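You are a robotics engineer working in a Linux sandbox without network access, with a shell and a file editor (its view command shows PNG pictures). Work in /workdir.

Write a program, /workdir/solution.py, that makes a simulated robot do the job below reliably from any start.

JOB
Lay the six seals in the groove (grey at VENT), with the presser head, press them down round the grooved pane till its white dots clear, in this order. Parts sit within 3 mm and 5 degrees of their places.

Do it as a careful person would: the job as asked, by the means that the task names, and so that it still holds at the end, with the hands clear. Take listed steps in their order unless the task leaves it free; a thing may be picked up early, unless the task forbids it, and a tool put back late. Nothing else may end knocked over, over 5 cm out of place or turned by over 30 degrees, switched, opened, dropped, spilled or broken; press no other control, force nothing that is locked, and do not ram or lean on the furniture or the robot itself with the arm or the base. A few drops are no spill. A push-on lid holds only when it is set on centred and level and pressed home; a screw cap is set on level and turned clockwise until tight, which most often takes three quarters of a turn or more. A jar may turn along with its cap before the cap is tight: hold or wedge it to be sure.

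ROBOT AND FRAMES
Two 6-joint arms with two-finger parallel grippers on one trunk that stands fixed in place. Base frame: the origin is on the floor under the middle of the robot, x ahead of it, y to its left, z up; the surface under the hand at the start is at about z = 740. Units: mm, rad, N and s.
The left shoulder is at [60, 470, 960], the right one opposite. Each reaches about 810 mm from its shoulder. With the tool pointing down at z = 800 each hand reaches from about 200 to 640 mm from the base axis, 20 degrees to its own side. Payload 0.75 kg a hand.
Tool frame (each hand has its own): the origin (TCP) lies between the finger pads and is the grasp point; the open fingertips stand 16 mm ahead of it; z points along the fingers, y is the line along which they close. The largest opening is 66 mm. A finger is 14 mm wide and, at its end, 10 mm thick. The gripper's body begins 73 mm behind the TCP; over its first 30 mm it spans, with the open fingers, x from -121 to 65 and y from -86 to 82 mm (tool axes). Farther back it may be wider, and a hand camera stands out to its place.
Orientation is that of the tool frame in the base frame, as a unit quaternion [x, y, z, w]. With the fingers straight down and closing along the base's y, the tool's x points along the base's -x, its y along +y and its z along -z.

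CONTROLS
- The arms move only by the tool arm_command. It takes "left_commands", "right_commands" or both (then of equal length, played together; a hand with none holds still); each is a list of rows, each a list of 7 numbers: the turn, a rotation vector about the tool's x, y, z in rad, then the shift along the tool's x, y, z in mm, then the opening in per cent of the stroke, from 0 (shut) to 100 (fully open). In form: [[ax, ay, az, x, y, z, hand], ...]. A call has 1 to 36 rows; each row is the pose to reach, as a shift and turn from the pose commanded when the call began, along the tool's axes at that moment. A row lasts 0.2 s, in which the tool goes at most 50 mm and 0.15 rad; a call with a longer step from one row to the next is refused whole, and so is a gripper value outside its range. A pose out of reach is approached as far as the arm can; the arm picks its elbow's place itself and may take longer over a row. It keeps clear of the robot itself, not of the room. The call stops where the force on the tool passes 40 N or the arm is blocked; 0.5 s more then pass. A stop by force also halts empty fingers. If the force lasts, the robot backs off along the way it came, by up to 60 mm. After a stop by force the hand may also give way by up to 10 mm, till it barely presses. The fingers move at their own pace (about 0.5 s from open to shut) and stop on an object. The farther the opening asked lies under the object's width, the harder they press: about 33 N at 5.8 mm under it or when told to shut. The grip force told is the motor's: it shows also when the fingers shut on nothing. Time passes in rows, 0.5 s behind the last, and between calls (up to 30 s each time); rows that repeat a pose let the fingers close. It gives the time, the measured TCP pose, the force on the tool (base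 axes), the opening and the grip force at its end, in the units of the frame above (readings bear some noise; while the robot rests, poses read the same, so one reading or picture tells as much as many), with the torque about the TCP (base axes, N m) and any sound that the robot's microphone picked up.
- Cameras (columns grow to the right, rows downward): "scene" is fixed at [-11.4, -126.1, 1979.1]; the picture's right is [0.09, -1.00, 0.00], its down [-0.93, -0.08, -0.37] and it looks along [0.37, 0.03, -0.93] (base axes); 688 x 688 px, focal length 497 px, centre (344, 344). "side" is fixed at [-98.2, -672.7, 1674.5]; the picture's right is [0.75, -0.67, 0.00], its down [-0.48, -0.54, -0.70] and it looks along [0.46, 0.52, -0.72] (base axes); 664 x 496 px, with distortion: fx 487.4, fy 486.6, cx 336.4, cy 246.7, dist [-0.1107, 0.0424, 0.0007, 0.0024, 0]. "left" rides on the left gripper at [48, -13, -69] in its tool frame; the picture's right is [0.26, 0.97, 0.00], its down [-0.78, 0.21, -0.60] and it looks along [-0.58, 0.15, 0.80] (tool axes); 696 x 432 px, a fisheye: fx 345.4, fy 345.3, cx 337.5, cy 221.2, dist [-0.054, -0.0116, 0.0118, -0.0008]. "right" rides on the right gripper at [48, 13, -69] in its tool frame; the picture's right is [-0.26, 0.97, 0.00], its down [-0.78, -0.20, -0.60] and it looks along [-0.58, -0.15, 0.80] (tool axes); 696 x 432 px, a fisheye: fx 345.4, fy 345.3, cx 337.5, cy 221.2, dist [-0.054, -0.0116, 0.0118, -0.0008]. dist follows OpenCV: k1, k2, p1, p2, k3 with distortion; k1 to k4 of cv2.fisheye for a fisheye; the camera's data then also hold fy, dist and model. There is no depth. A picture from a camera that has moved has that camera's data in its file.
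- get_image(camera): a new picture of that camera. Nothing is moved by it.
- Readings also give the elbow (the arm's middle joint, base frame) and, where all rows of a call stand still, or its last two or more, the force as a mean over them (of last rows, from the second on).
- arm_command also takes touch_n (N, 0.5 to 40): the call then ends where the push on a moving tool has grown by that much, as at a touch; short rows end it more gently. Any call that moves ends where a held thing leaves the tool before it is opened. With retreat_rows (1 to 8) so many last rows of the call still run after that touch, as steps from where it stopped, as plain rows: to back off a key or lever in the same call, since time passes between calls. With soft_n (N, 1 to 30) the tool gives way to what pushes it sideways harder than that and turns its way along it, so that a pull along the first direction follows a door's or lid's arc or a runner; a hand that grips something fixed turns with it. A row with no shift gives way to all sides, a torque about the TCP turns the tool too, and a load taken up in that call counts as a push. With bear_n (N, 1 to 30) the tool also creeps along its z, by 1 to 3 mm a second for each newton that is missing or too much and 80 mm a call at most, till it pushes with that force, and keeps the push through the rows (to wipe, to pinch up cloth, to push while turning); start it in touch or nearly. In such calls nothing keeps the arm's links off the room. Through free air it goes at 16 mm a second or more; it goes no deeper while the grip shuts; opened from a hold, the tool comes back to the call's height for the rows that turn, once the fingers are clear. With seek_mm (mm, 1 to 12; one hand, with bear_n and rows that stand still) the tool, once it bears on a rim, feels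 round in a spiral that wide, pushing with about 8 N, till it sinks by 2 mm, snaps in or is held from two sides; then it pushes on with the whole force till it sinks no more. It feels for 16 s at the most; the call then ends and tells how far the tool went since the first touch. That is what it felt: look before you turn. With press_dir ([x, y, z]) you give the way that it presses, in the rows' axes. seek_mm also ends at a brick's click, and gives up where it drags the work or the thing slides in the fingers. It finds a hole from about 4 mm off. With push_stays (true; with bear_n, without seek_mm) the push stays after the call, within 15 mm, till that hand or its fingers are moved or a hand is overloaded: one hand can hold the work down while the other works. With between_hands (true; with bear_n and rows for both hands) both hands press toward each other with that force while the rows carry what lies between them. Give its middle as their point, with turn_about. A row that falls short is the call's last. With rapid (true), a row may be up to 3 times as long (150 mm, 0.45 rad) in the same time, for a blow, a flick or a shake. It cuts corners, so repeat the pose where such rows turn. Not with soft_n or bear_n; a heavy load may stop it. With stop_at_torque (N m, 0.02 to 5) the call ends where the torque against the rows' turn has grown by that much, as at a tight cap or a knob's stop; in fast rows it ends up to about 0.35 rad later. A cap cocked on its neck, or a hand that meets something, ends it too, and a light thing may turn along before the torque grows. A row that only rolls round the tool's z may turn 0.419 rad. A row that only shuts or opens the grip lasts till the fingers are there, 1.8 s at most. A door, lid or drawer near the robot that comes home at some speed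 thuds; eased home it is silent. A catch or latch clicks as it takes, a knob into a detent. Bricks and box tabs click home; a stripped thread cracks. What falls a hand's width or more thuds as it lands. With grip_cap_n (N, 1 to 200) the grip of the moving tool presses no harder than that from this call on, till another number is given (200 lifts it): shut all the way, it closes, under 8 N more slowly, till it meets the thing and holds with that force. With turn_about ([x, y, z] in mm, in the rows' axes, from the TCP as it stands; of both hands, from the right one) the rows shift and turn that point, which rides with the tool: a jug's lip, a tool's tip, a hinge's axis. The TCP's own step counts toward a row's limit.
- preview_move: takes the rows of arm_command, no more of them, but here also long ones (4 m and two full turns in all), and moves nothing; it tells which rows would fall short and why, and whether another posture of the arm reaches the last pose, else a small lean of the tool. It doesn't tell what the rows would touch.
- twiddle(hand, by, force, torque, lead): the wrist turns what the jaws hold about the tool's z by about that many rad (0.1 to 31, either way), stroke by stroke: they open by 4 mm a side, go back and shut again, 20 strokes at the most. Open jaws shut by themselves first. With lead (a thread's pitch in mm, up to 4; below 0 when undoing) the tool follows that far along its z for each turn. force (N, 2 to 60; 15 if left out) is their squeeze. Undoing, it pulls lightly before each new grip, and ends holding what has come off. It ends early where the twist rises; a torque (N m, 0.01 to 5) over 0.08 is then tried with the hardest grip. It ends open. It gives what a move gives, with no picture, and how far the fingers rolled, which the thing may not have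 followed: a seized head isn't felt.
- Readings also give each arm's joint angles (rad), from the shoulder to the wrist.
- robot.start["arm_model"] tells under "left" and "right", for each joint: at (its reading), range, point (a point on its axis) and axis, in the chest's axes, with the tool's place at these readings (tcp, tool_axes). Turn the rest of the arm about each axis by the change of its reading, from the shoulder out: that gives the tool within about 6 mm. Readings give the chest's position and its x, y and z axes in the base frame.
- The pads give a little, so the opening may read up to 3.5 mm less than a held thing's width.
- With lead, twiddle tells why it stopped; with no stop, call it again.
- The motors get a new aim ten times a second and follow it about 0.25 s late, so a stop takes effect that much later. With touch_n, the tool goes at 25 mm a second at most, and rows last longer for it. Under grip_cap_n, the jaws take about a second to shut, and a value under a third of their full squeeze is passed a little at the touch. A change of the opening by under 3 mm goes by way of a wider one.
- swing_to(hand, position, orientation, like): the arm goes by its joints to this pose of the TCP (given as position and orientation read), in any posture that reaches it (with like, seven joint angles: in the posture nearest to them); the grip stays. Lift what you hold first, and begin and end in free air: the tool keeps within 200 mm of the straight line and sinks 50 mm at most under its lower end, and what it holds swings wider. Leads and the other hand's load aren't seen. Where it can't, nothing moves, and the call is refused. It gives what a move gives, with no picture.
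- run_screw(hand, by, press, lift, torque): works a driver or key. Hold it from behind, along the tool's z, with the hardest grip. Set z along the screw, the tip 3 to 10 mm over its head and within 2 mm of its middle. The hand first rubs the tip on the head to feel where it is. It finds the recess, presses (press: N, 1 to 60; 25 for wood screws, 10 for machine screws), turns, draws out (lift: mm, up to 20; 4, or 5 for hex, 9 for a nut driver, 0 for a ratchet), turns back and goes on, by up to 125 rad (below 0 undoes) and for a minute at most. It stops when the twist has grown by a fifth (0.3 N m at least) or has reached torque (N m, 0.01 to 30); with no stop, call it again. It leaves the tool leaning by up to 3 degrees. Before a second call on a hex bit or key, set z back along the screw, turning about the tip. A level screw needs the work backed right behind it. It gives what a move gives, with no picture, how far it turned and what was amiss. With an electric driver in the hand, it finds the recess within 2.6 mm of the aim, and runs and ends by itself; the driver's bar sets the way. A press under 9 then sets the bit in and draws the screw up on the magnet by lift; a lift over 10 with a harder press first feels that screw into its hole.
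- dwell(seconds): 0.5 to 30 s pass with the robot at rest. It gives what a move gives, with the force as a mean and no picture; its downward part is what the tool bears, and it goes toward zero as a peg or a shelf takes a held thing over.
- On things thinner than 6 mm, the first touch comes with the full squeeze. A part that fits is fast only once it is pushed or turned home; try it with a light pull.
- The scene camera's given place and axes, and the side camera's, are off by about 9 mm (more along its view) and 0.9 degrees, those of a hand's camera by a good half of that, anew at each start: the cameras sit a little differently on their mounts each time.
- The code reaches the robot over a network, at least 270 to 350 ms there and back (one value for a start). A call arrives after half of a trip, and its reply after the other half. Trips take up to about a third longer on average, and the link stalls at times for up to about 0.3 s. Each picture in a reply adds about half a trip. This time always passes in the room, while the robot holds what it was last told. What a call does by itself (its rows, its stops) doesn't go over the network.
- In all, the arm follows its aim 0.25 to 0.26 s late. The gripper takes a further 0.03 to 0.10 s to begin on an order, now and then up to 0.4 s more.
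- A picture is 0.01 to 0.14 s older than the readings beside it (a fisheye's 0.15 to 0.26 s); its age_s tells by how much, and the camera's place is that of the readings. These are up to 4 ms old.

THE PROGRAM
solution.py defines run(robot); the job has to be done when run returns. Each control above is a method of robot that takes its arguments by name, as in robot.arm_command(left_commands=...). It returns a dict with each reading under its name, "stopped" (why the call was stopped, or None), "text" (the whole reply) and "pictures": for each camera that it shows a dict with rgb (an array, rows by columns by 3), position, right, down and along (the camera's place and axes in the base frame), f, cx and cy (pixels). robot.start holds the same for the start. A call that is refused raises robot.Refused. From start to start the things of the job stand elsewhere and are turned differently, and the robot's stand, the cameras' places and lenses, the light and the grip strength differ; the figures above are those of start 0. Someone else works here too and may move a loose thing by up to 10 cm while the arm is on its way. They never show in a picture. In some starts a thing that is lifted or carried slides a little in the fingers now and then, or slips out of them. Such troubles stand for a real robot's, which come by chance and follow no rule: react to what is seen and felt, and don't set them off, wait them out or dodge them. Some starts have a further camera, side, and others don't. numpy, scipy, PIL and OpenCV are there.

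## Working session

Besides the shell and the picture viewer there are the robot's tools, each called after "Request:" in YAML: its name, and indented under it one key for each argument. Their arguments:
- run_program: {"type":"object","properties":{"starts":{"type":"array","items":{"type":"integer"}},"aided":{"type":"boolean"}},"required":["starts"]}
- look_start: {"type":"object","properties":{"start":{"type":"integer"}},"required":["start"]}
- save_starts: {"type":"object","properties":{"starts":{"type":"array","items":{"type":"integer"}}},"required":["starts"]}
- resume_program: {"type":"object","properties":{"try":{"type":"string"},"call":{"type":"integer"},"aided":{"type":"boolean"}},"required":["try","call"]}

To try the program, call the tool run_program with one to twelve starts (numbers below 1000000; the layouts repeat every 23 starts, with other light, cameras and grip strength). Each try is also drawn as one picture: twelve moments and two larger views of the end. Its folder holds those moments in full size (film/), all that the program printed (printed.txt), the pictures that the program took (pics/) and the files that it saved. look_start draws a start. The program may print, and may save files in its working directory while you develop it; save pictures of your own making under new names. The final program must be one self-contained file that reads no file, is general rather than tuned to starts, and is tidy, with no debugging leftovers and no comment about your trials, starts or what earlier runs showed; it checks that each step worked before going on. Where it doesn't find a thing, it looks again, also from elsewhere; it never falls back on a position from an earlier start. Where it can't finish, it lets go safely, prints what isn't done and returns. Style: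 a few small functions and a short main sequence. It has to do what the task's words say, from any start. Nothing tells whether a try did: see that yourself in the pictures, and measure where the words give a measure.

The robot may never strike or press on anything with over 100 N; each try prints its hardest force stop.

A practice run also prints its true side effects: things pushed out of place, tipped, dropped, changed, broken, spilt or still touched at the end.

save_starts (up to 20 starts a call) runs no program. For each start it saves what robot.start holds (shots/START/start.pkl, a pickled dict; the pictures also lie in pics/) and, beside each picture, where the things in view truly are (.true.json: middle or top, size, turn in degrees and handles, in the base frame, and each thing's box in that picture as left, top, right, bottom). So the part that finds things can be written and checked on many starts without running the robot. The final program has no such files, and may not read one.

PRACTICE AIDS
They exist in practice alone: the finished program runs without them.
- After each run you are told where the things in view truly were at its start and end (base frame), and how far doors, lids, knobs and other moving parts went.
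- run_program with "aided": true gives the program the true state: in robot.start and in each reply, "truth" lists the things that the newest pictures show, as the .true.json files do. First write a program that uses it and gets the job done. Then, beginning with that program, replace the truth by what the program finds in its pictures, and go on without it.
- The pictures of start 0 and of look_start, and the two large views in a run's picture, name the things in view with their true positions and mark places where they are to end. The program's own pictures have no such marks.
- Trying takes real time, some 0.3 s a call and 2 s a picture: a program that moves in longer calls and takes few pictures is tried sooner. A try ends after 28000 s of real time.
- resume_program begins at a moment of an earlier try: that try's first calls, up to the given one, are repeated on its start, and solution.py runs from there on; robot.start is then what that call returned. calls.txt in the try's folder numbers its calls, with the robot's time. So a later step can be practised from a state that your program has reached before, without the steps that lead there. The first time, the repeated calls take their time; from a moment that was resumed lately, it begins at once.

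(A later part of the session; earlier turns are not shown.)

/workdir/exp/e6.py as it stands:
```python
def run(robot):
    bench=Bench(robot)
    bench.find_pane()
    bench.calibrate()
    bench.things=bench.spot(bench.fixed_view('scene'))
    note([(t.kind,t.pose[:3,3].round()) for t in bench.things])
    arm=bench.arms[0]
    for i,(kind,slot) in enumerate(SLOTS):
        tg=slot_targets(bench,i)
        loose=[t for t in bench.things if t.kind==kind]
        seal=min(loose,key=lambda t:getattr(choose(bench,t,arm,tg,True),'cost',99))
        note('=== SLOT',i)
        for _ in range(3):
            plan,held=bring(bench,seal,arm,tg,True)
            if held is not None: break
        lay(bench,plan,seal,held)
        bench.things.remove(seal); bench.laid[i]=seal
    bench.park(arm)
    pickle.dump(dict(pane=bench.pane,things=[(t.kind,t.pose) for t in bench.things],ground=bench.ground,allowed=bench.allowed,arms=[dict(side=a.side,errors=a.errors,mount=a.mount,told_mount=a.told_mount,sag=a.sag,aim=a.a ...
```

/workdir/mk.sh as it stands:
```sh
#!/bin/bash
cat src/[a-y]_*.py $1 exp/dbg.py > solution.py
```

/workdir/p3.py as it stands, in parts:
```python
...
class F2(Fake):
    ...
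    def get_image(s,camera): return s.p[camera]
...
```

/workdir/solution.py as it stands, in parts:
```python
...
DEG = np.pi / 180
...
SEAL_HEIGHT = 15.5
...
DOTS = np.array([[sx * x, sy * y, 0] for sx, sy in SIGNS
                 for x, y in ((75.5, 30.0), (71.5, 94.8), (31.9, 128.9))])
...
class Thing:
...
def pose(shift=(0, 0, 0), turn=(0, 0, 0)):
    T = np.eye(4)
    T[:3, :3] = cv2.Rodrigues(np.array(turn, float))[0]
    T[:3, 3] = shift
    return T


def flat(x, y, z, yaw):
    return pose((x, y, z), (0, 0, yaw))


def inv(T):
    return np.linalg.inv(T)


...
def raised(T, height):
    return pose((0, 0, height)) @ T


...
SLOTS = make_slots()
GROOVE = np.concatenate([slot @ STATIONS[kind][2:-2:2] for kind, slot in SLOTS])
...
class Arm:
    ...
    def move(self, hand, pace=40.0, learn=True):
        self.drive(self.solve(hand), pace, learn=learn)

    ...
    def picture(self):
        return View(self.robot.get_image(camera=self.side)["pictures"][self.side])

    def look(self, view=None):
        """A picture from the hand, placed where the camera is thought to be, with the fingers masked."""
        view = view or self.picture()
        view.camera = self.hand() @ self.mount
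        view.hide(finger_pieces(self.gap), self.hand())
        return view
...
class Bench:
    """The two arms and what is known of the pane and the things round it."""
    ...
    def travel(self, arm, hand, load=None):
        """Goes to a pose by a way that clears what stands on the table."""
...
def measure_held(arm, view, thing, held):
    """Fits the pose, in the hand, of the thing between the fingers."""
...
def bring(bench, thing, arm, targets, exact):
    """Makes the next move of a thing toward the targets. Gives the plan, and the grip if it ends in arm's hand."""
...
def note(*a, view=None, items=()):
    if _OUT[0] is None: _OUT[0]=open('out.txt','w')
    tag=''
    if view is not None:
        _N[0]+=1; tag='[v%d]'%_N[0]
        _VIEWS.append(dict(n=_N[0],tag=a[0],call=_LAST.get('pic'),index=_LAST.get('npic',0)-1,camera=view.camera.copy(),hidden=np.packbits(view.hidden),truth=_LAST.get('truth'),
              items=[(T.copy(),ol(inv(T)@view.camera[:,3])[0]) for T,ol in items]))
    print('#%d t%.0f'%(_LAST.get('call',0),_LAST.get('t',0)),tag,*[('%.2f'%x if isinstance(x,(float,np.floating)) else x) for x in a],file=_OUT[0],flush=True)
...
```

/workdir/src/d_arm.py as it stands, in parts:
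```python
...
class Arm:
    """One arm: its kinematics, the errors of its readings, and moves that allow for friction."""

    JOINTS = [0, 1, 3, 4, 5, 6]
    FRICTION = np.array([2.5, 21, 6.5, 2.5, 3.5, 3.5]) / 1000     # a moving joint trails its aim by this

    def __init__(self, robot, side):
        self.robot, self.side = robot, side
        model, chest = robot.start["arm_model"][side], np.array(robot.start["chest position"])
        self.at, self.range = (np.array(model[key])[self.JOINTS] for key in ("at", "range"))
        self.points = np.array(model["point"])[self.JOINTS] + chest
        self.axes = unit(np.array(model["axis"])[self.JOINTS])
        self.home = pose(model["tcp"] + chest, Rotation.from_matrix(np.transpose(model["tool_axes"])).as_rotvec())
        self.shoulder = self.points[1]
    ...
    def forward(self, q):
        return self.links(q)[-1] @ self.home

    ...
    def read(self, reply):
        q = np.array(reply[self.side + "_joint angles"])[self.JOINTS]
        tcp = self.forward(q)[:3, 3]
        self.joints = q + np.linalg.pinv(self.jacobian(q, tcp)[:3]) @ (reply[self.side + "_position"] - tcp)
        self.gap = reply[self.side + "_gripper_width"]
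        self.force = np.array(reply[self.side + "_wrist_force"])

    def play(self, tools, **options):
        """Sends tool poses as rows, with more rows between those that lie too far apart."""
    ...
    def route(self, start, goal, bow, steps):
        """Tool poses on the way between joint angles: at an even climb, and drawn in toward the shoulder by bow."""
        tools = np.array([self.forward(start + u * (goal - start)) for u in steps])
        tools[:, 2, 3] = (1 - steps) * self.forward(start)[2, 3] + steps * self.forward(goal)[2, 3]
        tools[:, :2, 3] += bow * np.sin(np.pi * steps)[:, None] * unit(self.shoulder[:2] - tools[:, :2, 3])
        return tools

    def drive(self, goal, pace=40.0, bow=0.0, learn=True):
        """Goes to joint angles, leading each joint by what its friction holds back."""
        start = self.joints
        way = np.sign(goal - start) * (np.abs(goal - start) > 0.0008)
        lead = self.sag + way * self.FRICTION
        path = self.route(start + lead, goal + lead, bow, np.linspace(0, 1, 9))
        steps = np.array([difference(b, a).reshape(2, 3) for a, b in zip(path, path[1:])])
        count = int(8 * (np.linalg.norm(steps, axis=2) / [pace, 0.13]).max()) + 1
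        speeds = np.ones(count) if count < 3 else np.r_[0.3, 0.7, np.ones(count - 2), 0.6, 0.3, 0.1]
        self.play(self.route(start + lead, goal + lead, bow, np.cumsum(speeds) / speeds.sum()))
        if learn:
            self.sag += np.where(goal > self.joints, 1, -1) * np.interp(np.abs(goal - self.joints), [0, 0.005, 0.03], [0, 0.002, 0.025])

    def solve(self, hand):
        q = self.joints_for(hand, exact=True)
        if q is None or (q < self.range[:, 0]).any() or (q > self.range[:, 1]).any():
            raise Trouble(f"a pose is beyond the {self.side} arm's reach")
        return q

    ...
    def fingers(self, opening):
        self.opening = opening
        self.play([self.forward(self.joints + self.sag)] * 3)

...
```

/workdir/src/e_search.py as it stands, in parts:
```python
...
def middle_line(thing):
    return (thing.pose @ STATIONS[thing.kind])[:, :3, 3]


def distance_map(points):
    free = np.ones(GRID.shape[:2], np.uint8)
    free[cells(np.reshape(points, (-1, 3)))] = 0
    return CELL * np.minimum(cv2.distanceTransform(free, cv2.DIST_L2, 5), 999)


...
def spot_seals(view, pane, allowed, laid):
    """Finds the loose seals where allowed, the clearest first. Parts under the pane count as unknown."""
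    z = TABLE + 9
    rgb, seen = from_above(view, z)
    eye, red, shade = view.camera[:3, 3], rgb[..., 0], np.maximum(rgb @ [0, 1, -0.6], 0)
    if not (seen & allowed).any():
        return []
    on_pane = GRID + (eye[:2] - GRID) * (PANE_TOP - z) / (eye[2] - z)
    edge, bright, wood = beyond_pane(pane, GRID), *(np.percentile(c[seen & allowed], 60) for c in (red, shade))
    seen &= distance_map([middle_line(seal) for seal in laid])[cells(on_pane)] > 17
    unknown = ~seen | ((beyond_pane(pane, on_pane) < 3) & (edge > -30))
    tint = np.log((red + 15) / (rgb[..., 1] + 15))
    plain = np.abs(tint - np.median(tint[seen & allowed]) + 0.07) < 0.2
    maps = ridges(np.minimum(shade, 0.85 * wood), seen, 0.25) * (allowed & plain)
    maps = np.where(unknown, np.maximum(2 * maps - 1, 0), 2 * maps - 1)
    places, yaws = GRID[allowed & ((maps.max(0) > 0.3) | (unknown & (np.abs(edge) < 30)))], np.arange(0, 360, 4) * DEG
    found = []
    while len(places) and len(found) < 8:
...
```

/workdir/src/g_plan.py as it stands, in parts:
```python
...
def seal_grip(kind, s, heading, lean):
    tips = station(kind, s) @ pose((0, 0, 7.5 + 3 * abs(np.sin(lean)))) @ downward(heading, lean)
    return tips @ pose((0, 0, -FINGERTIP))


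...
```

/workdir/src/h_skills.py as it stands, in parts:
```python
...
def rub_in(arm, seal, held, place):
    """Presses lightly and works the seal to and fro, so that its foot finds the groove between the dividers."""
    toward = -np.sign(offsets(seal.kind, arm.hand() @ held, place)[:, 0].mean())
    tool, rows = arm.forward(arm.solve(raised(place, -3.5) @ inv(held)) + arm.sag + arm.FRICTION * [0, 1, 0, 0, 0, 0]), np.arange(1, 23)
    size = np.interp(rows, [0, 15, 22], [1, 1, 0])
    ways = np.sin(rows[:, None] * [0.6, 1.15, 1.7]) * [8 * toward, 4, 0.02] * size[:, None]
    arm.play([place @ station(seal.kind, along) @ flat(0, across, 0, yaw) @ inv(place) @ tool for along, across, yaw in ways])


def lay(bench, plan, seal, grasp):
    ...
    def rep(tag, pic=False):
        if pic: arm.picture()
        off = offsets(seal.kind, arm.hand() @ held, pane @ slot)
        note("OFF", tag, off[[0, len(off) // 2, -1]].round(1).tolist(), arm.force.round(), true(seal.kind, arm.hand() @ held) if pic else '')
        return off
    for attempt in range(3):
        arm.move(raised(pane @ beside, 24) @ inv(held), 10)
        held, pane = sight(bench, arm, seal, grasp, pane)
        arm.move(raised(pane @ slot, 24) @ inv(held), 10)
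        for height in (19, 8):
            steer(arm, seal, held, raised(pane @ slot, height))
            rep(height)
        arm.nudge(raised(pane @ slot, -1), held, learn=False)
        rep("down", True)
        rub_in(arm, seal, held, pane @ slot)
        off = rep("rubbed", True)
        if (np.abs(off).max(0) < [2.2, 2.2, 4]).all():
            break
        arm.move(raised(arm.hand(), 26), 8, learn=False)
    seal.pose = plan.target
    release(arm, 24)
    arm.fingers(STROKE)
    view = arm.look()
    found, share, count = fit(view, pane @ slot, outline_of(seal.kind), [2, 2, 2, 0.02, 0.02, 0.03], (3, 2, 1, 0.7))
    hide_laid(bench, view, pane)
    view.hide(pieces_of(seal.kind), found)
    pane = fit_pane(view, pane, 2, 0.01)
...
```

Request:
run_program:
  starts: [14,0]
  aided: true

```text
start 14: the program ran to its end; ended at 265 s after 118 calls; force stops 0; side effects: none; picture: runs/013_start14/film.png
truly, at the start (base frame, mm): corner seal middle [526.0, 65.0, 748.0], turned -21.0 degrees; corner seal middle [499.0, 647.0, 748.0], turned 158.0 degrees; corner seal middle [444.0, 507.0, 748.0], turned -26.0 degrees; corner seal middle [354.0, 121.0, 748.0], turned 55.0 degrees; straight seal middle [368.0, -118.0, 748.0], turned 45.0 degrees; vent seal middle [367.0, 634.0, 748.0], turned 116.0 degrees; presser head middle [473.0, -44.0, 769.0], turned 119.0 degrees; grooved pane middle [449.0, 331.0, 766.0], turned -90.0 degrees; seal leaflet middle [797.0, 331.0, 873.0], turned -90.0 degrees
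truly, at the end (base frame, mm): corner seal middle [526.0, 65.0, 748.0], turned -21.0 degrees; corner seal middle [507.0, 217.0, 774.0], turned -136.0 degrees; corner seal middle [391.0, 444.0, 774.0], turned 45.0 degrees; corner seal middle [508.0, 443.0, 774.0], turned -46.0 degrees; straight seal middle [368.0, -118.0, 748.0], turned 45.0 degrees; vent seal middle [367.0, 634.0, 748.0], turned 116.0 degrees; presser head middle [473.0, -44.0, 769.0], turned 119.0 degrees; grooved pane middle [449.0, 331.0, 766.0], turned -90.0 degrees; seal leaflet middle [797.0, 331.0, 873.0], turned -90.0 degrees
n)
    ~~~~~~~~~~^^^^^^^^^^^^^^^^^^^^^^^^^^^^^^^^^^^^^
  File "solution.py", line 1174, in _spy_drive
    _drive(self,goal,pace,bow,learn)
    ~~~~~~^^^^^^^^^^^^^^^^^^^^^^^^^^
  File "solution.py", line 459, in drive
    self.play(self.route(start + lead, goal + lead, bow, np.cumsum(speeds) / speeds.sum()))
    ~~~~~~~~~^^^^^^^^^^^^^^^^^^^^^^^^^^^^^^^^^^^^^^^^^^^^^^^^^^^^^^^^^^^^^^^^^^^^^^^^^^^^^^
  File "solution.py", line 441, in play
    raise Trouble(reply["stopped"])
<run_path>.Trouble: stopped in row 1 (left hand): the held thing left the tool; the commanded pose is now the measured one

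start 0: the program ran to its end; ended at 441 s after 209 calls; force stops 0; side effects: none; picture: runs/013_start0/film.png
truly, at the start (base frame, mm): corner seal middle [556.0, 27.0, 748.0], turned 130.0 degrees; corner seal middle [505.0, 501.0, 748.0], turned 41.0 degrees; corner seal middle [365.0, 410.0, 748.0], turned 9.0 degrees; corner seal middle [391.0, 53.0, 748.0], turned 145.0 degrees; straight seal middle [358.0, -142.0, 748.0], turned 15.0 degrees; vent seal middle [450.0, 635.0, 748.0], turned -10.0 degrees; presser head middle [539.0, -106.0, 769.0], turned -65.0 degrees; grooved pane middle [449.0, 260.0, 766.0], turned -90.0 degrees; seal leaflet middle [797.0, 260.0, 873.0], turned -90.0 degrees
truly, at the end (base frame, mm): corner seal middle [391.0, 146.0, 774.0], turned 136.0 degrees; corner seal middle [507.0, 373.0, 774.0], turned -46.0 degrees; corner seal middle [391.0, 373.0, 774.0], turned 45.0 degrees; corner seal middle [507.0, 146.0, 774.0], turned -135.0 degrees; straight seal middle [539.0, 260.0, 774.0], turned 90.0 degrees; vent seal middle [450.0, 635.0, 748.0], turned -10.0 degrees; presser head middle [539.0, -106.0, 769.0], turned -65.0 degrees; grooved pane middle [449.0, 260.0, 766.0], turned -90.0 degrees; orange tape middle [819.0, 680.0, 752.0], turned -90.0 degrees; swab carton middle [869.0, 800.0, 765.0], turned -83.0 degrees
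wrapfunc(a, 'reshape', shape, order=order)
    return _wrapit(obj, method, *args, **kwds)
    conv = _array_converter(obj)
ValueError: setting an array element with a sequence. The requested array has an inhomogeneous shape after 1 dimensions. The detected shape was (5,) + inhomogeneous part.
```

```bash
cd /workdir; for r in runs/013*; do echo $r; grep -E "OFF|SLOT|PLAN|STOP|SOUND|gripped|Trouble|Error" $r/out.txt | cut -c1-170; done
```

```text
runs/013_start0
#32 t92  === SLOT 0
#35 t107  PLAN corner left 0.00 [-0.  0. 24.] lean 0.00 36 [521. 377. 766.]
#41 t118  gripped 11.70 [-0.33  0.38  0.3 ]
#51 t139  OFF 19 [[-0.5, -0.2, 19.8], [-0.6, 0.1, 20.1], [-0.4, 0.3, 20.2]] [-0. -1. -6.] 
#52 t141  OFF 8 [[-0.1, 0.1, 8.2], [0.2, 0.4, 8.4], [0.6, 0.5, 8.8]] [ 2. -0.  4.] 
#54 t143  OFF down [[-0.5, -0.1, -0.1], [-0.5, 0.2, -0.1], [-0.2, 0.4, -0.1]] [1. 0. 6.] TRUE [507.0, 373.0, 774.0] yaw -46.0 tilt 0 z [766.0, 782.0]
#56 t149  OFF rubbed [[-1.1, 0.1, -1.9], [-1.2, -0.0, -2.1], [-1.2, -0.1, -2.1]] [-2. -0. 10.] TRUE [507.0, 373.0, 774.0] yaw -46.0 tilt 0 z [766.0, 782.0]
#60 t154 [v18] OFF after 1.00 110 [[-0.8, -0.4, -0.1], [-1.2, -0.3, -0.4], [-1.2, 0.1, -0.7]] TRUE [507.0, 373.0, 774.0] yaw -46.0 tilt 0 z [766.0, 781.0]
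#60 t154  === SLOT 1
#63 t164  PLAN corner left 0.00 [-0.  0. 24.] lean 0.00 36 [519. 128. 766.]
#70 t176  gripped 11.70 [0.62 0.19 0.02]
#77 t189  OFF 19 [[-0.2, -0.1, 19.4], [-0.2, 0.1, 19.6], [-0.1, 0.3, 19.7]] [ 3. -2.  3.] 
#78 t191  OFF 8 [[0.0, -0.5, 8.5], [-0.4, -0.4, 8.7], [-0.5, -0.0, 8.8]] [ 2. -2.  4.] 
#80 t192  OFF down [[0.3, -0.5, -0.3], [-0.2, -0.7, -0.1], [-0.7, -0.5, -0.0]] [ 0. -1.  5.] TRUE [507.0, 146.0, 774.0] yaw -135.0 tilt 0 z [766.0, 783.0]
#82 t198  OFF rubbed [[1.4, 0.5, -2.2], [1.3, -0.8, -2.0], [0.3, -1.6, -2.1]] [ 5. -4.  8.] TRUE [507.0, 147.0, 774.0] yaw -136.0 tilt 0 z [766.0, 782.0]
#86 t204 [v26] OFF after 1.00 109 [[-0.7, 0.1, -0.3], [-0.7, -0.1, -0.6], [-0.8, -0.2, -0.9]] TRUE [506.0, 147.0, 774.0] yaw -136.0 tilt 0 z [766.0, 781.0]
#86 t204  === SLOT 2
#89 t214  PLAN corner left 0.94 [16.  2. 24.] lean 0.00 26 [382. 378. 766.]
#97 t229  gripped 11.40 [ 0.66 -0.81  0.17]
#107 t246  OFF 19 [[0.0, 0.4, 17.7], [0.3, 0.2, 17.7], [0.3, -0.1, 17.8]] [ 0. -2.  4.] 
#111 t251  OFF 8 [[0.5, -0.5, 8.4], [0.1, -0.7, 8.4], [-0.5, -0.5, 8.4]] [ 2. -0. -8.] 
#113 t252  OFF down [[0.6, -0.3, -1.2], [0.2, -0.6, -0.9], [-0.2, -0.5, -0.9]] [-6.  3.  8.] TRUE [390.0, 373.0, 774.0] yaw 45.0 tilt 0 z [766.0, 782.0]
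#115 t258  OFF rubbed [[-0.5, -1.2, -4.5], [-1.2, -0.4, -4.5], [-1.1, 0.7, -4.8]] [-2.  2.  7.] TRUE [391.0, 373.0, 774.0] yaw 45.0 tilt 0 z [766.0, 782.0]
#123 t271  OFF 19 [[-0.4, -0.1, 20.5], [-0.4, 0.2, 20.4], [-0.1, 0.3, 20.4]] [ 0.  1. -8.] 
#125 t274  OFF 8 [[-0.5, 0.8, 9.9], [0.2, 0.8, 9.8], [0.6, 0.3, 9.7]] [-1. -0. -8.] 
#127 t275  OFF down [[0.4, 0.2, -0.6], [0.4, -0.2, -0.4], [0.1, -0.5, -0.5]] [ 2. -1. 10.] TRUE [390.0, 373.0, 774.0] yaw 45.0 tilt 0 z [766.0, 782.0]
#129 t281  OFF rubbed [[-1.2, -1.4, -0.4], [-1.8, -0.1, -0.6], [-1.3, 1.4, -0.7]] [-3.  3. 20.] TRUE [391.0, 373.0, 774.0] yaw 45.0 tilt 0 z [766.0, 782.0]
#133 t287 [v36] OFF after 0.93 97 [[-1.3, -0.9, 3.4], [-1.6, 0.2, 1.3], [-1.0, 1.3, 0.3]] TRUE [391.0, 373.0, 774.0] yaw 45.0 tilt 0 z [766.0, 781.0]
#133 t287  === SLOT 3
#135 t292  PLAN corner left 1.71 [-7.  0. 23.] lean 24.00 36 [380. 129. 766.]
#141 t304  gripped 11.70 [-0.44  1.21 -1.46]
#148 t317  OFF 19 [[-0.6, 0.3, 19.0], [-0.2, 0.7, 18.7], [0.3, 0.6, 18.6]] [0. 1. 4.] 
#150 t319  OFF 8 [[-0.7, -0.1, 7.3], [-0.5, 0.4, 7.1], [-0.0, 0.7, 7.1]] [ 3. -2. -3.] 
#152 t320  OFF down [[0.1, 0.1, -0.9], [0.1, 0.1, -0.9], [0.1, -0.0, -0.8]] [-5.  6.  4.] TRUE [391.0, 146.0, 774.0] yaw 136.0 tilt 1 z [766.0, 782.0]
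#154 t326  OFF rubbed [[1.5, 0.4, -2.0], [1.6, -0.3, -1.9], [1.1, -0.8, -2.0]] [-1.  1. 13.] TRUE [391.0, 146.0, 774.0] yaw 136.0 tilt 1 z [766.0, 783.0]
#158 t332 [v44] OFF after 0.82 69 [[-0.5, -0.7, 0.6], [-0.8, -0.1, -0.1], [-0.7, 0.5, -0.2]] TRUE [391.0, 146.0, 774.0] yaw 136.0 tilt 0 z [766.0, 781.0]
#158 t332  === SLOT 4
#163 t348  PLAN straight right 3.32 [-0.  0. 24.] lean 0.00 36 [291.   3. 740.]
#169 t359  gripped 10.90 [ 1.09 -0.28 -0.27]
#181 t392  PLAN straight left 0.32 [-8.  0. 24.] lean 0.00 36 [540. 252. 766.]
#187 t403  gripped 10.90 [ 0.35 -0.44 -0.16]
#196 t418  OFF 19 [[0.5, 0.8, 17.9], [0.5, 0.8, 18.0], [0.5, 0.7, 18.0]] [12. -7. -5.] 
#199 t422  OFF 8 [[0.3, -0.5, 8.5], [0.3, -0.3, 8.5], [0.3, -0.2, 8.6]] [-12.   7.   5.] 
#201 t423  OFF down [[0.2, -0.2, 0.6], [0.2, -0.4, 0.6], [0.2, -0.6, 0.7]] [2. 0. 7.] TRUE [539.0, 260.0, 775.0] yaw 90.0 tilt 1 z [766.0, 784.0]
#203 t429  OFF rubbed [[-0.4, -0.7, -1.4], [-0.4, -1.0, -1.6], [-0.4, -1.3, -1.7]] [-13.   6.   5.] TRUE [539.0, 260.0, 774.0] yaw 90.0 tilt 0 z [766.0, 781.0]
#207 t435 [v55] OFF after 0.99 83 [[-0.1, -0.5, 0.1], [-0.1, -0.7, 1.1], [-0.1, -0.9, 2.0]] TRUE [539.0, 260.0, 774.0] yaw 90.0 tilt 0 z [766.0, 781.0]
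#207 t435  === SLOT 5
ValueError: setting an array element with a sequence. The requested array has an inhomogeneous shape after 1 dimensions. The detected shape was (5,) + inhomogeneous part.
runs/013_start14
#33 t99  === SLOT 0
#36 t114  PLAN corner left 0.00 [-0.  0. 24.] lean 0.00 36 [515. 464. 766.]
#44 t127  gripped 11.50 [-0.44  0.87  0.57]
#57 t152  OFF 19 [[-0.4, 0.6, 19.4], [0.1, 0.6, 19.5], [0.4, 0.2, 19.7]] [ 3. -1. -1.] 
#59 t154  OFF 8 [[-0.2, -0.9, 7.8], [-0.6, -0.3, 7.7], [-0.6, 0.4, 7.5]] [ 1.  2. -6.] 
#61 t155  OFF down [[-0.6, -0.1, 0.5], [-0.4, 0.5, 0.4], [0.1, 0.7, 0.5]] [-2.  1.  5.] TRUE [507.0, 443.0, 774.0] yaw -45.0 tilt 1 z [766.0, 783.0]
#63 t161  OFF rubbed [[-0.3, -0.3, -1.5], [-0.5, -0.3, -1.7], [-0.7, -0.2, -1.7]] [-0.  0. 10.] TRUE [508.0, 443.0, 774.0] yaw -46.0 tilt 0 z [766.0, 782.0]
#67 t167 [v18] OFF after 0.99 109 [[-0.7, -0.5, 0.5], [-1.0, -0.3, -0.5], [-1.0, 0.2, -0.9]] TRUE [508.0, 443.0, 774.0] yaw -46.0 tilt 0 z [766.0, 781.0]
#67 t167  === SLOT 1
#70 t176  PLAN corner left 0.00 [-0.  0. 24.] lean 0.00 36 [516. 215. 766.]
#77 t188  gripped 11.30 [-0.83 -1.34  0.23]
#84 t200  OFF 19 [[0.6, -0.8, 19.5], [-0.1, -0.9, 19.6], [-0.6, -0.4, 19.5]] [ 3. -2.  4.] 
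#85 t202  OFF 8 [[-0.2, -0.3, 7.5], [-0.4, -0.2, 7.5], [-0.5, 0.0, 7.5]] [ 3. -2.  4.] 
#87 t203  OFF down [[-0.1, 0.1, -0.6], [-0.1, 0.1, -0.8], [0.0, 0.1, -0.9]] [-12.   6.   5.] TRUE [506.0, 217.0, 774.0] yaw -136.0 tilt 0 z [766.0, 782.0]
#89 t209  OFF rubbed [[0.6, 0.7, -2.9], [1.0, 0.2, -2.8], [0.9, -0.4, -2.7]] [-9.  5.  5.] TRUE [507.0, 217.0, 774.0] yaw -136.0 tilt 0 z [766.0, 782.0]
#93 t215 [v26] OFF after 0.99 106 [[-0.7, 0.3, -0.2], [-0.6, 0.1, -0.5], [-0.5, -0.1, -0.7]] TRUE [507.0, 217.0, 774.0] yaw -136.0 tilt 0 z [766.0, 781.0]
#93 t215  === SLOT 2
#95 t221  PLAN corner left 0.78 [12.  1. 24.] lean 0.00 26 [376. 463. 766.]
#100 t232  gripped 11.50 [-1.03  0.67  0.54]
#113 t259  OFF 19 [[0.5, 0.1, 17.6], [0.6, 0.1, 17.7], [0.6, -0.0, 17.6]] [-1. -1.  5.] 
#118 t265  STOP stopped in row 1 (left hand): the held thing left the tool; the commanded pose is now the measured one
    raise Trouble(reply["stopped"])
<run_path>.Trouble: stopped in row 1 (left hand): the held thing left the tool; the commanded pose is now the measured one
```

```bash
cd /workdir && awk '/SLOT 2/,/STOP/' runs/013_start14/out.txt | cut -c1-220; awk '/SLOT 2/,/SLOT 3/' runs/013_start0/out.txt | grep -v drive| cut -c1-220
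```

```text
#93 t215  === SLOT 2
#94 t221     drive l [475. 522. 867.] bow 0 err [ 0.8 -2.5  3.5] [-0.7 -0.6  0. ] way [-641 -365  550    9 -193 1353] dq [  0 -10   3  15  -2  -7] lag [ -2 -24   4  -9   0   9] F [13  0 -2] w 65.90
#95 t221  spot [('corner', array([441., 534., 740.]), 130)]
#95 t221 [v27] measure corner 1.00 81 [ 6.12 -5.33 -0.67 -0.   -0.   -0.11] [439.88 513.84 739.35] TRUE [444.0, 507.0, 748.0] yaw -26.0 tilt 0 z [740.0, 755.0]
#95 t221  PLAN corner left 0.78 [12.  1. 24.] lean 0.00 26 [376. 463. 766.]
#96 t226     drive l [436. 531. 793.] bow 0 err [-0.1 -1.6 -1.5] [-0.2  0.1 -0.6] way [ -36   59  210  -11 -262  -10] dq [  3   4   0   4  -2 -11] lag [ -5  10   5 -14   1  10] F [3 0 4] w 65.90
#97 t226 [v28] measure corner 1.00 81 [-1.27 -0.52 -0.63 -0.   -0.    0.  ] [438.64 513.3  738.77] TRUE [444.0, 507.0, 748.0] yaw -26.0 tilt 0 z [740.0, 755.0]
#98 t228     drive l [434. 532. 787.] bow 0.00 err [-0.4 -0.9 -0.9] [-0.2  0.2  0.3] way [ -5   9   8   3 -20   5] dq [ 1  3 -1  4  2  4] lag [ -4  10   6 -11  -2  10] F [3 0 4] w 25.80
#99 t230     drive l [434. 533. 763.] bow 0.00 err [-0.4  0.7  0.6] [-0.   0.2 -0. ] way [ -1  64   5  -3 -73  -5] dq [-2 -1 -2  0  6 -2] lag [ -2  12   7 -13  -7   7] F [2 1 5] w 25.80
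#100 t232  gripped 11.50 [-1.03  0.67  0.54]
#101 t234     drive l [455. 570. 763.] bow 0.00 err [-0.1 -1.1 -1.4] [ 0.   0.1 -0.3] way [ -83   59 -129   -1   69  -82] dq [ 3  3  0 -2 -1  0] lag [ -6   8  -7 -11   4   6] F [-10  -3   2] w 11.50
#102 t237     drive l [455. 571. 833.] bow 0.00 err [-0.2  0.3  0.5] [ 0.2 -0.1  0.5] way [   0 -155  -28   -1  183    1] dq [ 1 -2  2 -3 -1 11] lag [ -2 -29  -9  -7   4   2] F [-2 -1 -7] w 11.50
#104 t247     drive l [389. 434. 835.] bow 0 err [2.1 0.5 3.2] [ 0.2 -0.7  0.2] way [  372  -195   321     7  -126 -4681] dq [ 1 -9 -1 -7 -2  9] lag [  0 -22   7   0  -1 -10] F [11 -2 -5] w 10.70
#105 t247 [v29] held 0.95 71 [-6.04 -0.41  0.85] [-0.03 -6.7  -2.38]
#105 t247 [v30] pane 0.97 117 [-0.21 -0.92  0.14 -0.01  0.   -0.  ]
#106 t250     drive l [391. 437. 814.] bow 0.00 err [ 1.3  1.  -0.7] [ 0.   0.5 -0.3] way [  49   37   47 -150 -119  120] dq [ -4   8 -10   4   9 -14] lag [  5   9  16 -12 -12  14] F [3 0 6] w 10.70
#107 t250 [v31] held 0.93 70 [-6.05 -0.42  0.85] [-0.02 -6.68 -2.39]
#107 t250 [v32] pane 0.94 110 [-0.41 -0.53  0.29 -0.    0.   -0.  ]
#108 t253     drive l [372. 455. 818.] bow 0.00 err [ 1.4 -0.1  2.6] [ 0.2 -0.5 -0.4] way [-51 -60  93   1 -42 -44] dq [ 2 -8  0 -7 -1  1] lag [ -5 -21  12   0  -7   2] F [11 -3 -5] w 10.70
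#109 t255     drive l [366. 456. 807.] bow 0.00 err [-4.   0.7 -3.4] [0.  0.7 0.2] way [ -1  24   2   0 -15   6] dq [-1  6  8  1 -2  1] lag [-2 11  4 -5 -6  9] F [-1  1  5] w 10.70
#110 t256     drive l [371. 455. 813.] bow 0.00 err [1.  0.2 3. ] [-0.1 -0.7 -0. ] way [ 1 -7 -7  0  0 -2] dq [ -1 -12   3   1  -3  -2] lag [  1 -16  -9  -5   0   4] F [-1  1 -9] w 10.70
#111 t257     drive l [369. 455. 808.] bow 0.00 err [-1.  -0.2 -2.4] [0.1 0.3 0.2] way [ 1 12 -3  0  3  1] dq [ 2  8  0 -3 -1  8] lag [ 0 15 -7 -1  3  2] F [-6  2  3] w 10.70
#112 t258     drive l [371. 455. 811.] bow 0.00 err [ 0.7 -0.6  1.2] [-0.  -0.2 -0.3] way [-1 -8  0  0  2 -4] dq [ 1 -3 -1  1  0 -5] lag [ -2 -21   0  -4   2   3] F [ 4  0 -6] w 10.70
#113 t259     drive l [370. 455. 809.] bow 0.00 err [-0.2 -0.3 -1.3] [-0.   0.1  0.3] way [-2  3  0  0  0  3] dq [ 1  5  0  0 -1  8] lag [-5 15  0 -3  0  0] F [-1 -1  5] w 10.70
#113 t259  OFF 19 [[0.5, 0.1, 17.6], [0.6, 0.1, 17.7], [0.6, -0.0, 17.6]] [-1. -1.  5.] 
#114 t260     drive l [370. 454. 798.] bow 0.00 err [-0.3 -0.8 -1.5] [-0.   0.1 -0.2] way [ -4  30   3  -1 -32  -6] dq [ 2  5  0  1 -3 -1] lag [-7 12  7 -4 -2 -3] F [2 0 5] w 10.70
#115 t262     drive l [371. 455. 801.] bow 0.00 err [ 0.8 -0.1  1.4] [-0.2 -0.4 -0.1] way [-3 -6  2  0 -1  0] dq [-2 -6  2  4 -4 -6] lag [ -4 -21   5  -7   1   6] F [ 8 -2 -6] w 10.70
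#116 t263     drive l [369. 456. 798.] bow 0.00 err [-1.2  0.7 -0.7] [ 0.1  0.2 -0.1] way [ 0  5 -2  0  3  2] dq [-1  1  2 -1  0 -2] lag [ -1  17 -10  -4   5   8] F [-7  0  2] w 10.70
#117 t264     drive l [371. 456. 799.] bow 0.00 err [ 0.6  0.5 -0.1] [0.1 0.1 0.1] way [ 2 -1 -3  0  0  4] dq [-1  3 -4 -2  3  3] lag [ 2 -6 -5 -2 -2  4] F [-2  0 -3] w 0.00
#118 t265  STOP stopped in row 1 (left hand): the held thing left the tool; the commanded pose is now the measured one
#86 t204  === SLOT 2
#89 t214  spot [('corner', array([360., 420., 740.]), 147)]
#89 t214 [v27] measure corner 1.00 81 [ 5.2  -0.99 -0.04 -0.   -0.   -0.12] [367.86 402.73 739.97] TRUE [365.0, 410.0, 748.0] yaw 9.0 tilt 0 z [740.0, 755.0]
#89 t214  PLAN corner left 0.94 [16.  2. 24.] lean 0.00 26 [382. 378. 766.]
#91 t220 [v28] measure corner 1.00 80 [-0.12  0.86  0.52  0.   -0.    0.  ] [367.77 403.59 740.47] TRUE [365.0, 410.0, 748.0] yaw 9.0 tilt 0 z [740.0, 755.0]
#97 t229  gripped 11.40 [ 0.66 -0.81  0.17]
#101 t237 [v29] held 0.98 86 [-0.17 -0.34  0.03] [-0.03  0.11  2.22]
#101 t237 [v30] pane 1.00 123 [ 0.41  0.59  0.75 -0.   -0.    0.  ]
#103 t239 [v31] held 0.94 83 [-0.17 -0.33  0.06] [-0.08  0.1   2.23]
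#103 t239 [v32] pane 0.93 132 [ 0.43 -0.16  0.58 -0.    0.    0.  ]
#107 t246  OFF 19 [[0.0, 0.4, 17.7], [0.3, 0.2, 17.7], [0.3, -0.1, 17.8]] [ 0. -2.  4.] 
#111 t251  OFF 8 [[0.5, -0.5, 8.4], [0.1, -0.7, 8.4], [-0.5, -0.5, 8.4]] [ 2. -0. -8.] 
#113 t252  OFF down [[0.6, -0.3, -1.2], [0.2, -0.6, -0.9], [-0.2, -0.5, -0.9]] [-6.  3.  8.] TRUE [390.0, 373.0, 774.0] yaw 45.0 tilt 0 z [766.0, 782.0]
#115 t258  OFF rubbed [[-0.5, -1.2, -4.5], [-1.2, -0.4, -4.5], [-1.1, 0.7, -4.8]] [-2.  2.  7.] TRUE [391.0, 373.0, 774.0] yaw 45.0 tilt 0 z [766.0, 782.0]
#118 t263 [v33] held 0.98 86 [-0.56 -0.28 -3.27] [-0.22  0.14  2.12]
#118 t263 [v34] pane 0.95 129 [-0.15  0.06 -0.6   0.    0.   -0.  ]
#123 t271  OFF 19 [[-0.4, -0.1, 20.5], [-0.4, 0.2, 20.4], [-0.1, 0.3, 20.4]] [ 0.  1. -8.] 
#125 t274  OFF 8 [[-0.5, 0.8, 9.9], [0.2, 0.8, 9.8], [0.6, 0.3, 9.7]] [-1. -0. -8.] 
#127 t275  OFF down [[0.4, 0.2, -0.6], [0.4, -0.2, -0.4], [0.1, -0.5, -0.5]] [ 2. -1. 10.] TRUE [390.0, 373.0, 774.0] yaw 45.0 tilt 0 z [766.0, 782.0]
#129 t281  OFF rubbed [[-1.2, -1.4, -0.4], [-1.8, -0.1, -0.6], [-1.3, 1.4, -0.7]] [-3.  3. 20.] TRUE [391.0, 373.0, 774.0] yaw 45.0 tilt 0 z [766.0, 782.0]
#133 t287 [v35] pane 0.99 208 [-0.11 -0.1  -0.07  0.   -0.   -0.  ]
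#133 t287 [v36] OFF after 0.93 97 [[-1.3, -0.9, 3.4], [-1.6, 0.2, 1.3], [-1.0, 1.3, 0.3]] TRUE [391.0, 373.0, 774.0] yaw 45.0 tilt 0 z [766.0, 781.0]
#133 t287  === SLOT 3
```

```bash
cd /workdir && cat > t_lag.py <<'E'
import re,sys,numpy as np,glob
np.set_printoptions(precision=1,suppress=True,linewidth=200)
def load(f,side):
    rows=[]
    for l in open(f):
        if 'drive '+side in l:
            c=int(l.split()[0][1:]); g=re.findall(r'\[([^\]]*)\]',l); a=[np.array(x.split(),float) for x in g]
            rows.append((c,a[0],a[3],a[4],a[5],a[1]))
    return rows
for f in sys.argv[1:]:
  for side in 'lr':
    R=load(f,side); sh=np.array([60,470 if side=='l' else -470])
    for j in (0,1,2):
      out=''
      for sg in (1,-1):
        d=np.array([(np.linalg.norm(p[:2]-sh),lag[j]) for c,p,way,dq,lag,err in R if (way[j]+dq[j])*sg>=3 and way[j]*sg>0 and err[2]<2.5 and p[2]<900])
        if len(d)<4: continue
        k=np.polyfit(d[:,0],d[:,1],1); out+=' | dir %d: at300 %.1f at550 %.1f sd %.1f n %d'%(sg,np.polyval(k,300),np.polyval(k,550),np.std(d[:,1]-np.polyval(k,d[:,0])),len(d))
      print(f[5:16],side,'J%d'%(j+1),out)
E
python3 t_lag.py runs/013*/out.txt runs/011*/out.txt
```

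```text
013_start0/ l J1  | dir 1: at300 3.3 at550 3.8 sd 1.3 n 16 | dir -1: at300 -2.7 at550 -1.7 sd 2.0 n 15
013_start0/ l J2  | dir 1: at300 17.6 at550 8.2 sd 3.1 n 57 | dir -1: at300 -17.2 at550 -40.3 sd 2.5 n 20
013_start0/ l J3  | dir 1: at300 2.5 at550 6.7 sd 3.6 n 34 | dir -1: at300 -7.8 at550 -1.6 sd 4.9 n 42
013_start0/ r J1  | dir 1: at300 -0.9 at550 1.7 sd 1.7 n 6
013_start0/ r J2  | dir 1: at300 0.8 at550 -3.3 sd 3.6 n 10 | dir -1: at300 -36.9 at550 -49.3 sd 2.5 n 4
013_start0/ r J3  | dir -1: at300 -7.3 at550 -18.1 sd 6.3 n 8
013_start14 l J1  | dir 1: at300 2.2 at550 3.1 sd 1.4 n 13 | dir -1: at300 -4.5 at550 -2.0 sd 1.6 n 10
013_start14 l J2  | dir 1: at300 13.5 at550 5.6 sd 2.4 n 29 | dir -1: at300 -18.6 at550 -41.7 sd 3.6 n 12
013_start14 l J3  | dir 1: at300 6.9 at550 5.9 sd 3.2 n 18 | dir -1: at300 -6.7 at550 -6.3 sd 2.1 n 19
013_start14 r J1 
013_start14 r J2 
013_start14 r J3 
011_start14 l J1  | dir 1: at300 1.9 at550 1.4 sd 1.7 n 24 | dir -1: at300 -3.0 at550 -3.2 sd 1.6 n 21
011_start14 l J2  | dir 1: at300 12.5 at550 6.1 sd 2.6 n 62 | dir -1: at300 -15.6 at550 -44.5 sd 2.5 n 35
011_start14 l J3  | dir 1: at300 4.5 at550 10.3 sd 3.6 n 36 | dir -1: at300 -0.6 at550 -5.0 sd 3.9 n 42
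011_start14 r J1  | dir 1: at300 1.3 at550 2.6 sd 0.7 n 5
011_start14 r J2  | dir 1: at300 20.1 at550 10.9 sd 2.6 n 8
011_start14 r J3  | dir 1: at300 -5.6 at550 9.1 sd 1.9 n 4 | dir -1: at300 -9.7 at550 -2.5 sd 2.5 n 6
```

```bash
cd /workdir && python3 - <<'E'
s=open('src/d_arm.py').read()
s=s.replace('''    FRICTION = np.array([2.5, 21, 6.5, 2.5, 3.5, 3.5]) / 1000     # a moving joint trails its aim by this
''','''    SHOULDER = np.eye(6)[1]
    FRICTION = np.array([2.5, 20.5, 5.5, 2.5, 3.5, 3.5]) / 1000     # a moving joint trails its aim by this
''')
s=s.replace('''    def drive(self, goal, pace=40.0, bow=0.0, learn=True):
        """Goes to joint angles, leading each joint by what its friction holds back."""
        start = self.joints
        way = np.sign(goal - start) * (np.abs(goal - start) > 0.0008)
        lead = self.sag + way * self.FRICTION
        path = self.route(start + lead, goal + lead, bow, np.linspace(0, 1, 9))
''','''    def led(self, q, way=0):
        """The aim that brings the joints to q when they go that way. The shoulder's load grows with the reach."""
        load = self.SHOULDER * (np.linalg.norm((self.forward(q)[:3, 3] - self.shoulder)[:2]) / 450 - 1)
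        return q + self.sag - 0.028 * load + way * self.FRICTION * (1 + 0.7 * load)

    def drive(self, goal, pace=40.0, bow=0.0, learn=True):
        """Goes to joint angles, leading each joint by what weight and friction hold back."""
        way = np.sign(goal - self.joints) * (np.abs(goal - self.joints) > 0.0008)
        first, last = self.led(self.joints, way), self.led(goal, way)
        path = self.route(first, last, bow, np.linspace(0, 1, 9))
''')
s=s.replace("self.play(self.route(start + lead, goal + lead, bow, np.cumsum","self.play(self.route(first, last, bow, np.cumsum")
s=s.replace("self.forward(self.joints + self.sag)","self.forward(self.led(self.joints))")
open('src/d_arm.py','w').write(s)
s=open('src/h_skills.py').read()
s=s.replace("arm.forward(arm.solve(raised(place, -3.5) @ inv(held)) + arm.sag + arm.FRICTION * [0, 1, 0, 0, 0, 0])","arm.forward(arm.led(arm.solve(raised(place, -2.5) @ inv(held)), arm.SHOULDER))")
s=s.replace('''        rep("down", True)
        rub_in(arm, seal, held, pane @ slot)
        off = rep("rubbed", True)
        if (np.abs(off).max(0) < [2.2, 2.2, 4]).all():
            break
''','''        off = rep("down", True)
        if (np.abs(off[:, :2]) < 1.1).all() and off[:, 2].mean() < 0.6:
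            break
        rub_in(arm, seal, held, pane @ slot)
        off = rep("rubbed", True)
        if (np.abs(off[:, :2]) < 2.2).all() and off[:, 2].mean() < 2:
            break
''')
open('src/h_skills.py','w').write(s)
s=open('src/g_plan.py').read()
s=s.replace("7.5 + 3 * abs(np.sin(lean))","6 + 4 * abs(np.sin(lean))")
open('src/g_plan.py','w').write(s)
s=open('src/e_search.py').read()
s=s.replace("distance_map([middle_line(seal) for seal in laid])","distance_map([point for seal in laid for point in middle_line(seal)])")
open('src/e_search.py','w').write(s)
E
./mk.sh exp/e6.py; python3 -m py_compile solution.py
```

```text
(no output)
```

Request:
run_program:
  starts: [0]
  aided: true

```text
start 0: the program ran to its end; ended at 443 s after 216 calls; force stops 0; side effects: none; picture: runs/014_start0/film.png
truly, at the start (base frame, mm): corner seal middle [556.0, 27.0, 748.0], turned 130.0 degrees; corner seal middle [505.0, 501.0, 748.0], turned 41.0 degrees; corner seal middle [365.0, 410.0, 748.0], turned 9.0 degrees; corner seal middle [391.0, 53.0, 748.0], turned 145.0 degrees; straight seal middle [358.0, -142.0, 748.0], turned 15.0 degrees; vent seal middle [450.0, 635.0, 748.0], turned -10.0 degrees; presser head middle [539.0, -106.0, 769.0], turned -65.0 degrees; grooved pane middle [449.0, 260.0, 766.0], turned -90.0 degrees; seal leaflet middle [797.0, 260.0, 873.0], turned -90.0 degrees
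truly, at the end (base frame, mm): corner seal middle [391.0, 146.0, 774.0], turned 136.0 degrees; corner seal middle [507.0, 373.0, 774.0], turned -46.0 degrees; corner seal middle [391.0, 373.0, 774.0], turned 45.0 degrees; corner seal middle [507.0, 147.0, 774.0], turned -135.0 degrees; straight seal middle [539.0, 260.0, 774.0], turned 90.0 degrees; vent seal middle [359.0, 260.0, 774.0], turned 90.0 degrees; presser head middle [539.0, -106.0, 769.0], turned -65.0 degrees; grooved pane middle [449.0, 260.0, 766.0], turned -90.0 degrees
```

```bash
cd /workdir; for r in runs/014*; do echo $r; grep -E "OFF (d|r|a)|SLOT|PLAN|STOP|SOUND|gripped|Trouble|Error" $r/out.txt | cut -c1-170; done; tail -3 runs/014_start0/calls.txt
```

```text
runs/014_start0
#32 t88  === SLOT 0
#35 t103  PLAN corner left 0.00 [-0.  0. 22.] lean 0.00 36 [521. 377. 766.]
#41 t115  gripped 11.60 [-0.26 -0.25 -0.02]
#53 t137  OFF down [[-0.0, -0.7, -0.4], [-0.5, -0.5, -0.2], [-0.6, 0.1, -0.1]] [1. 0. 5.] TRUE [507.0, 373.0, 775.0] yaw -46.0 tilt 1 z [766.0, 783.0]
#57 t143 [v18] OFF after 0.98 107 [[-0.2, -0.5, 0.2], [-0.6, -0.3, -0.3], [-0.7, -0.0, -0.8]] TRUE [507.0, 373.0, 774.0] yaw -46.0 tilt 0 z [766.0, 781.0]
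#57 t143  === SLOT 1
#60 t152  PLAN corner left 0.00 [-0.  0. 22.] lean 0.00 36 [519. 128. 766.]
#68 t164  gripped 11.70 [0.25 0.33 1.1 ]
#80 t182  OFF down [[0.9, -0.9, 1.5], [0.1, -1.1, 1.5], [-0.7, -0.7, 1.3]] [ 2. -2.  4.] TRUE [507.0, 147.0, 776.0] yaw -135.0 tilt 1 z [767.0, 784.0]
#82 t188  OFF rubbed [[0.1, -1.5, -2.0], [-0.7, -0.5, -1.9], [-0.6, 0.8, -1.7]] [-6.  5.  4.] TRUE [506.0, 146.0, 774.0] yaw -136.0 tilt 0 z [766.0, 782.0]
#86 t194 [v26] OFF after 1.00 110 [[-0.8, -0.1, -0.2], [-1.0, -0.2, -0.5], [-1.1, -0.1, -0.9]] TRUE [506.0, 146.0, 774.0] yaw -136.0 tilt 0 z [766.0, 781.0]
#86 t194  === SLOT 2
#89 t203  PLAN corner left 1.26 [24.  4. 22.] lean 0.00 26 [382. 378. 766.]
#96 t216  gripped 10.60 [ 0.03 -0.32 -0.57]
#107 t233  OFF down [[-0.6, -0.2, -0.3], [-0.6, 0.4, -0.4], [-0.1, 0.7, -0.7]] [1. 0. 8.] TRUE [391.0, 373.0, 774.0] yaw 45.0 tilt 0 z [766.0, 782.0]
#111 t239 [v34] OFF after 0.96 103 [[-1.2, -0.1, 2.1], [-1.2, 0.2, 1.2], [-0.8, 0.5, 0.6]] TRUE [391.0, 373.0, 774.0] yaw 45.0 tilt 0 z [766.0, 781.0]
#111 t239  === SLOT 3
#113 t244  PLAN corner left 1.76 [-7.  0. 22.] lean 24.00 36 [380. 129. 766.]
#122 t259  gripped 11.70 [ 1.49  0.06 -0.75]
#137 t279  OFF down [[-0.5, 0.8, 1.1], [0.3, 1.0, 1.2], [0.9, 0.5, 1.3]] [-1. -1.  7.] TRUE [392.0, 147.0, 776.0] yaw 136.0 tilt 0 z [768.0, 784.0]
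#139 t285  OFF rubbed [[1.5, 0.6, -1.3], [1.8, 0.1, -1.2], [1.5, -0.5, -1.3]] [ 0. -2. 10.] TRUE [391.0, 146.0, 774.0] yaw 136.0 tilt 1 z [766.0, 783.0]
#143 t291 [v42] OFF after 0.88 73 [[0.9, -1.4, 1.8], [0.5, 0.0, 0.7], [0.9, 1.4, 0.9]] TRUE [391.0, 146.0, 774.0] yaw 136.0 tilt 0 z [766.0, 781.0]
#143 t291  === SLOT 4
#147 t307  PLAN straight right 3.32 [-0.  0. 22.] lean 0.00 36 [291.   3. 740.]
#154 t319  gripped 11.00 [ 0.61 -0.36 -0.6 ]
#166 t352  PLAN straight left 0.32 [-8.  0. 22.] lean 0.00 36 [540. 252. 766.]
#174 t365  gripped 10.70 [ 0.91 -1.29  3.29]
#187 t385  OFF down [[-0.2, -0.2, -0.2], [-0.2, -0.4, -0.4], [-0.2, -0.6, -0.6]] [ 2. -1.  3.] TRUE [539.0, 260.0, 774.0] yaw 90.0 tilt 1 z [766.0, 782.0]
#191 t391 [v53] OFF after 1.00 84 [[-0.2, -0.4, 1.3], [-0.2, -0.6, 1.6], [-0.2, -0.8, 2.0]] TRUE [539.0, 260.0, 774.0] yaw 90.0 tilt 0 z [766.0, 781.0]
#191 t391  === SLOT 5
#193 t396  PLAN vent left 0.32 [-8.  0. 22.] lean 0.00 36 [360. 253. 766.]
#199 t406  gripped 10.60 [-1.04 -0.76 -1.12]
#210 t429  OFF down [[-0.3, 0.2, -0.1], [-0.3, -0.1, -0.1], [-0.3, -0.5, -0.1]] [-1.  0.  6.] TRUE [359.0, 260.0, 774.0] yaw 90.0 tilt 0 z [766.0, 781.0]
#214 t434 [v61] OFF after 0.92 77 [[1.1, 0.1, 1.1], [1.1, -0.3, 1.6], [1.1, -0.6, 2.0]] TRUE [359.0, 260.0, 774.0] yaw 90.0 tilt 0 z [766.0, 781.0]
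214 434.8 s get_image
215 440.6 s arm_command
216 442.7 s arm_command
```

```bash
cd /workdir && cat > exp/res.py <<'E'
def restore(robot,run,k):
    st=pickle.load(open('/workdir/runs/%s/state.pkl'%run,'rb'))
    now=robot.start
    robot.start=pickle.load(open('/workdir/shots/%d/start.pkl'%k,'rb'))
    bench=Bench(robot)
    bench.pane,bench.ground,bench.allowed=st['pane'],st['ground'],st['allowed']
    bench.things=[Thing(*t) for t in st['things']]
    bench.laid={i:Thing(k,bench.pane@s) for i,(k,s) in enumerate(SLOTS)}
    for a in bench.arms:
        d=[x for x in st['arms'] if x['side']==a.side][0]
        for key,v in d.items(): setattr(a,key,v)
        a.read(now)
    return bench
E
cat > exp/e8b.py <<'E'
def run(robot):
    bench=restore(robot,'014_start0',0)
    arm=bench.arms[0]
    presser=bench.things[0]
    spots=[bench.pane@GROOVE[np.linalg.norm(GROOVE[:,:2,3]-d[:2],axis=1).argmin()]@pose((0,0,SEAL_HEIGHT)) for d in DOTS]
    tg=[flat(*spots[0][:3,3],y) for y in np.arange(0,360,30)*DEG]
    for _ in range(3):
        plan,held=bring(bench,presser,arm,tg,False)
        if held is not None: break
    bench.things=[]
    bench.travel(arm,raised(plan.target,30)@inv(held),(presser,held))
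    held=measure_held(arm,arm.look(),presser,held)
    robot.get_image(camera='scene')
    arm.move(raised(plan.target,6)@inv(held),10)
    for depth in (0,3,6,9,12,15):
        arm.move(raised(plan.target,-depth)@inv(held),4,learn=False)
        r=robot.dwell(seconds=1.5)
        arm.picture()
        note('DEPTH',depth,r['left_wrist_force'],r['text'][-200:])
    arm.move(raised(plan.target,40)@inv(held),10,learn=False)
    arm.picture()
    robot.get_image(camera='scene')
    note(_LAST['truth'])
E
cat exp/res.py exp/e8b.py > exp/e8.py; ./mk.sh exp/e8.py; python3 -m py_compile solution.py
```

```text
(no output)
```

Request:
resume_program:
  try: "014_start0"
  call: 216
  aided: true

```text
start 0: the program ran to its end; ended at 541 s after 51 calls; force stops 0; side effects: none; picture: runs/015_start0/film.png
truly, at the start (base frame, mm): corner seal middle [556.0, 27.0, 748.0], turned 130.0 degrees; corner seal middle [505.0, 501.0, 748.0], turned 41.0 degrees; corner seal middle [365.0, 410.0, 748.0], turned 9.0 degrees; corner seal middle [391.0, 53.0, 748.0], turned 145.0 degrees; straight seal middle [358.0, -142.0, 748.0], turned 15.0 degrees; vent seal middle [450.0, 635.0, 748.0], turned -10.0 degrees; presser head middle [539.0, -106.0, 769.0], turned -65.0 degrees; grooved pane middle [449.0, 260.0, 766.0], turned -90.0 degrees; seal leaflet middle [797.0, 260.0, 873.0], turned -90.0 degrees
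truly, at the end (base frame, mm): corner seal middle [391.0, 146.0, 774.0], turned 136.0 degrees; corner seal middle [507.0, 373.0, 774.0], turned -45.0 degrees; corner seal middle [391.0, 374.0, 774.0], turned 45.0 degrees; corner seal middle [507.0, 146.0, 774.0], turned -136.0 degrees; straight seal middle [541.0, 256.0, 779.0], turned 94.0 degrees; vent seal middle [358.0, 260.0, 774.0], turned 90.0 degrees; presser head middle [537.0, 289.0, 852.0], turned -65.0 degrees; grooved pane middle [449.0, 260.0, 766.0], turned -90.0 degrees; seal leaflet middle [797.0, 260.0, 873.0], turned -90.0 degrees
```

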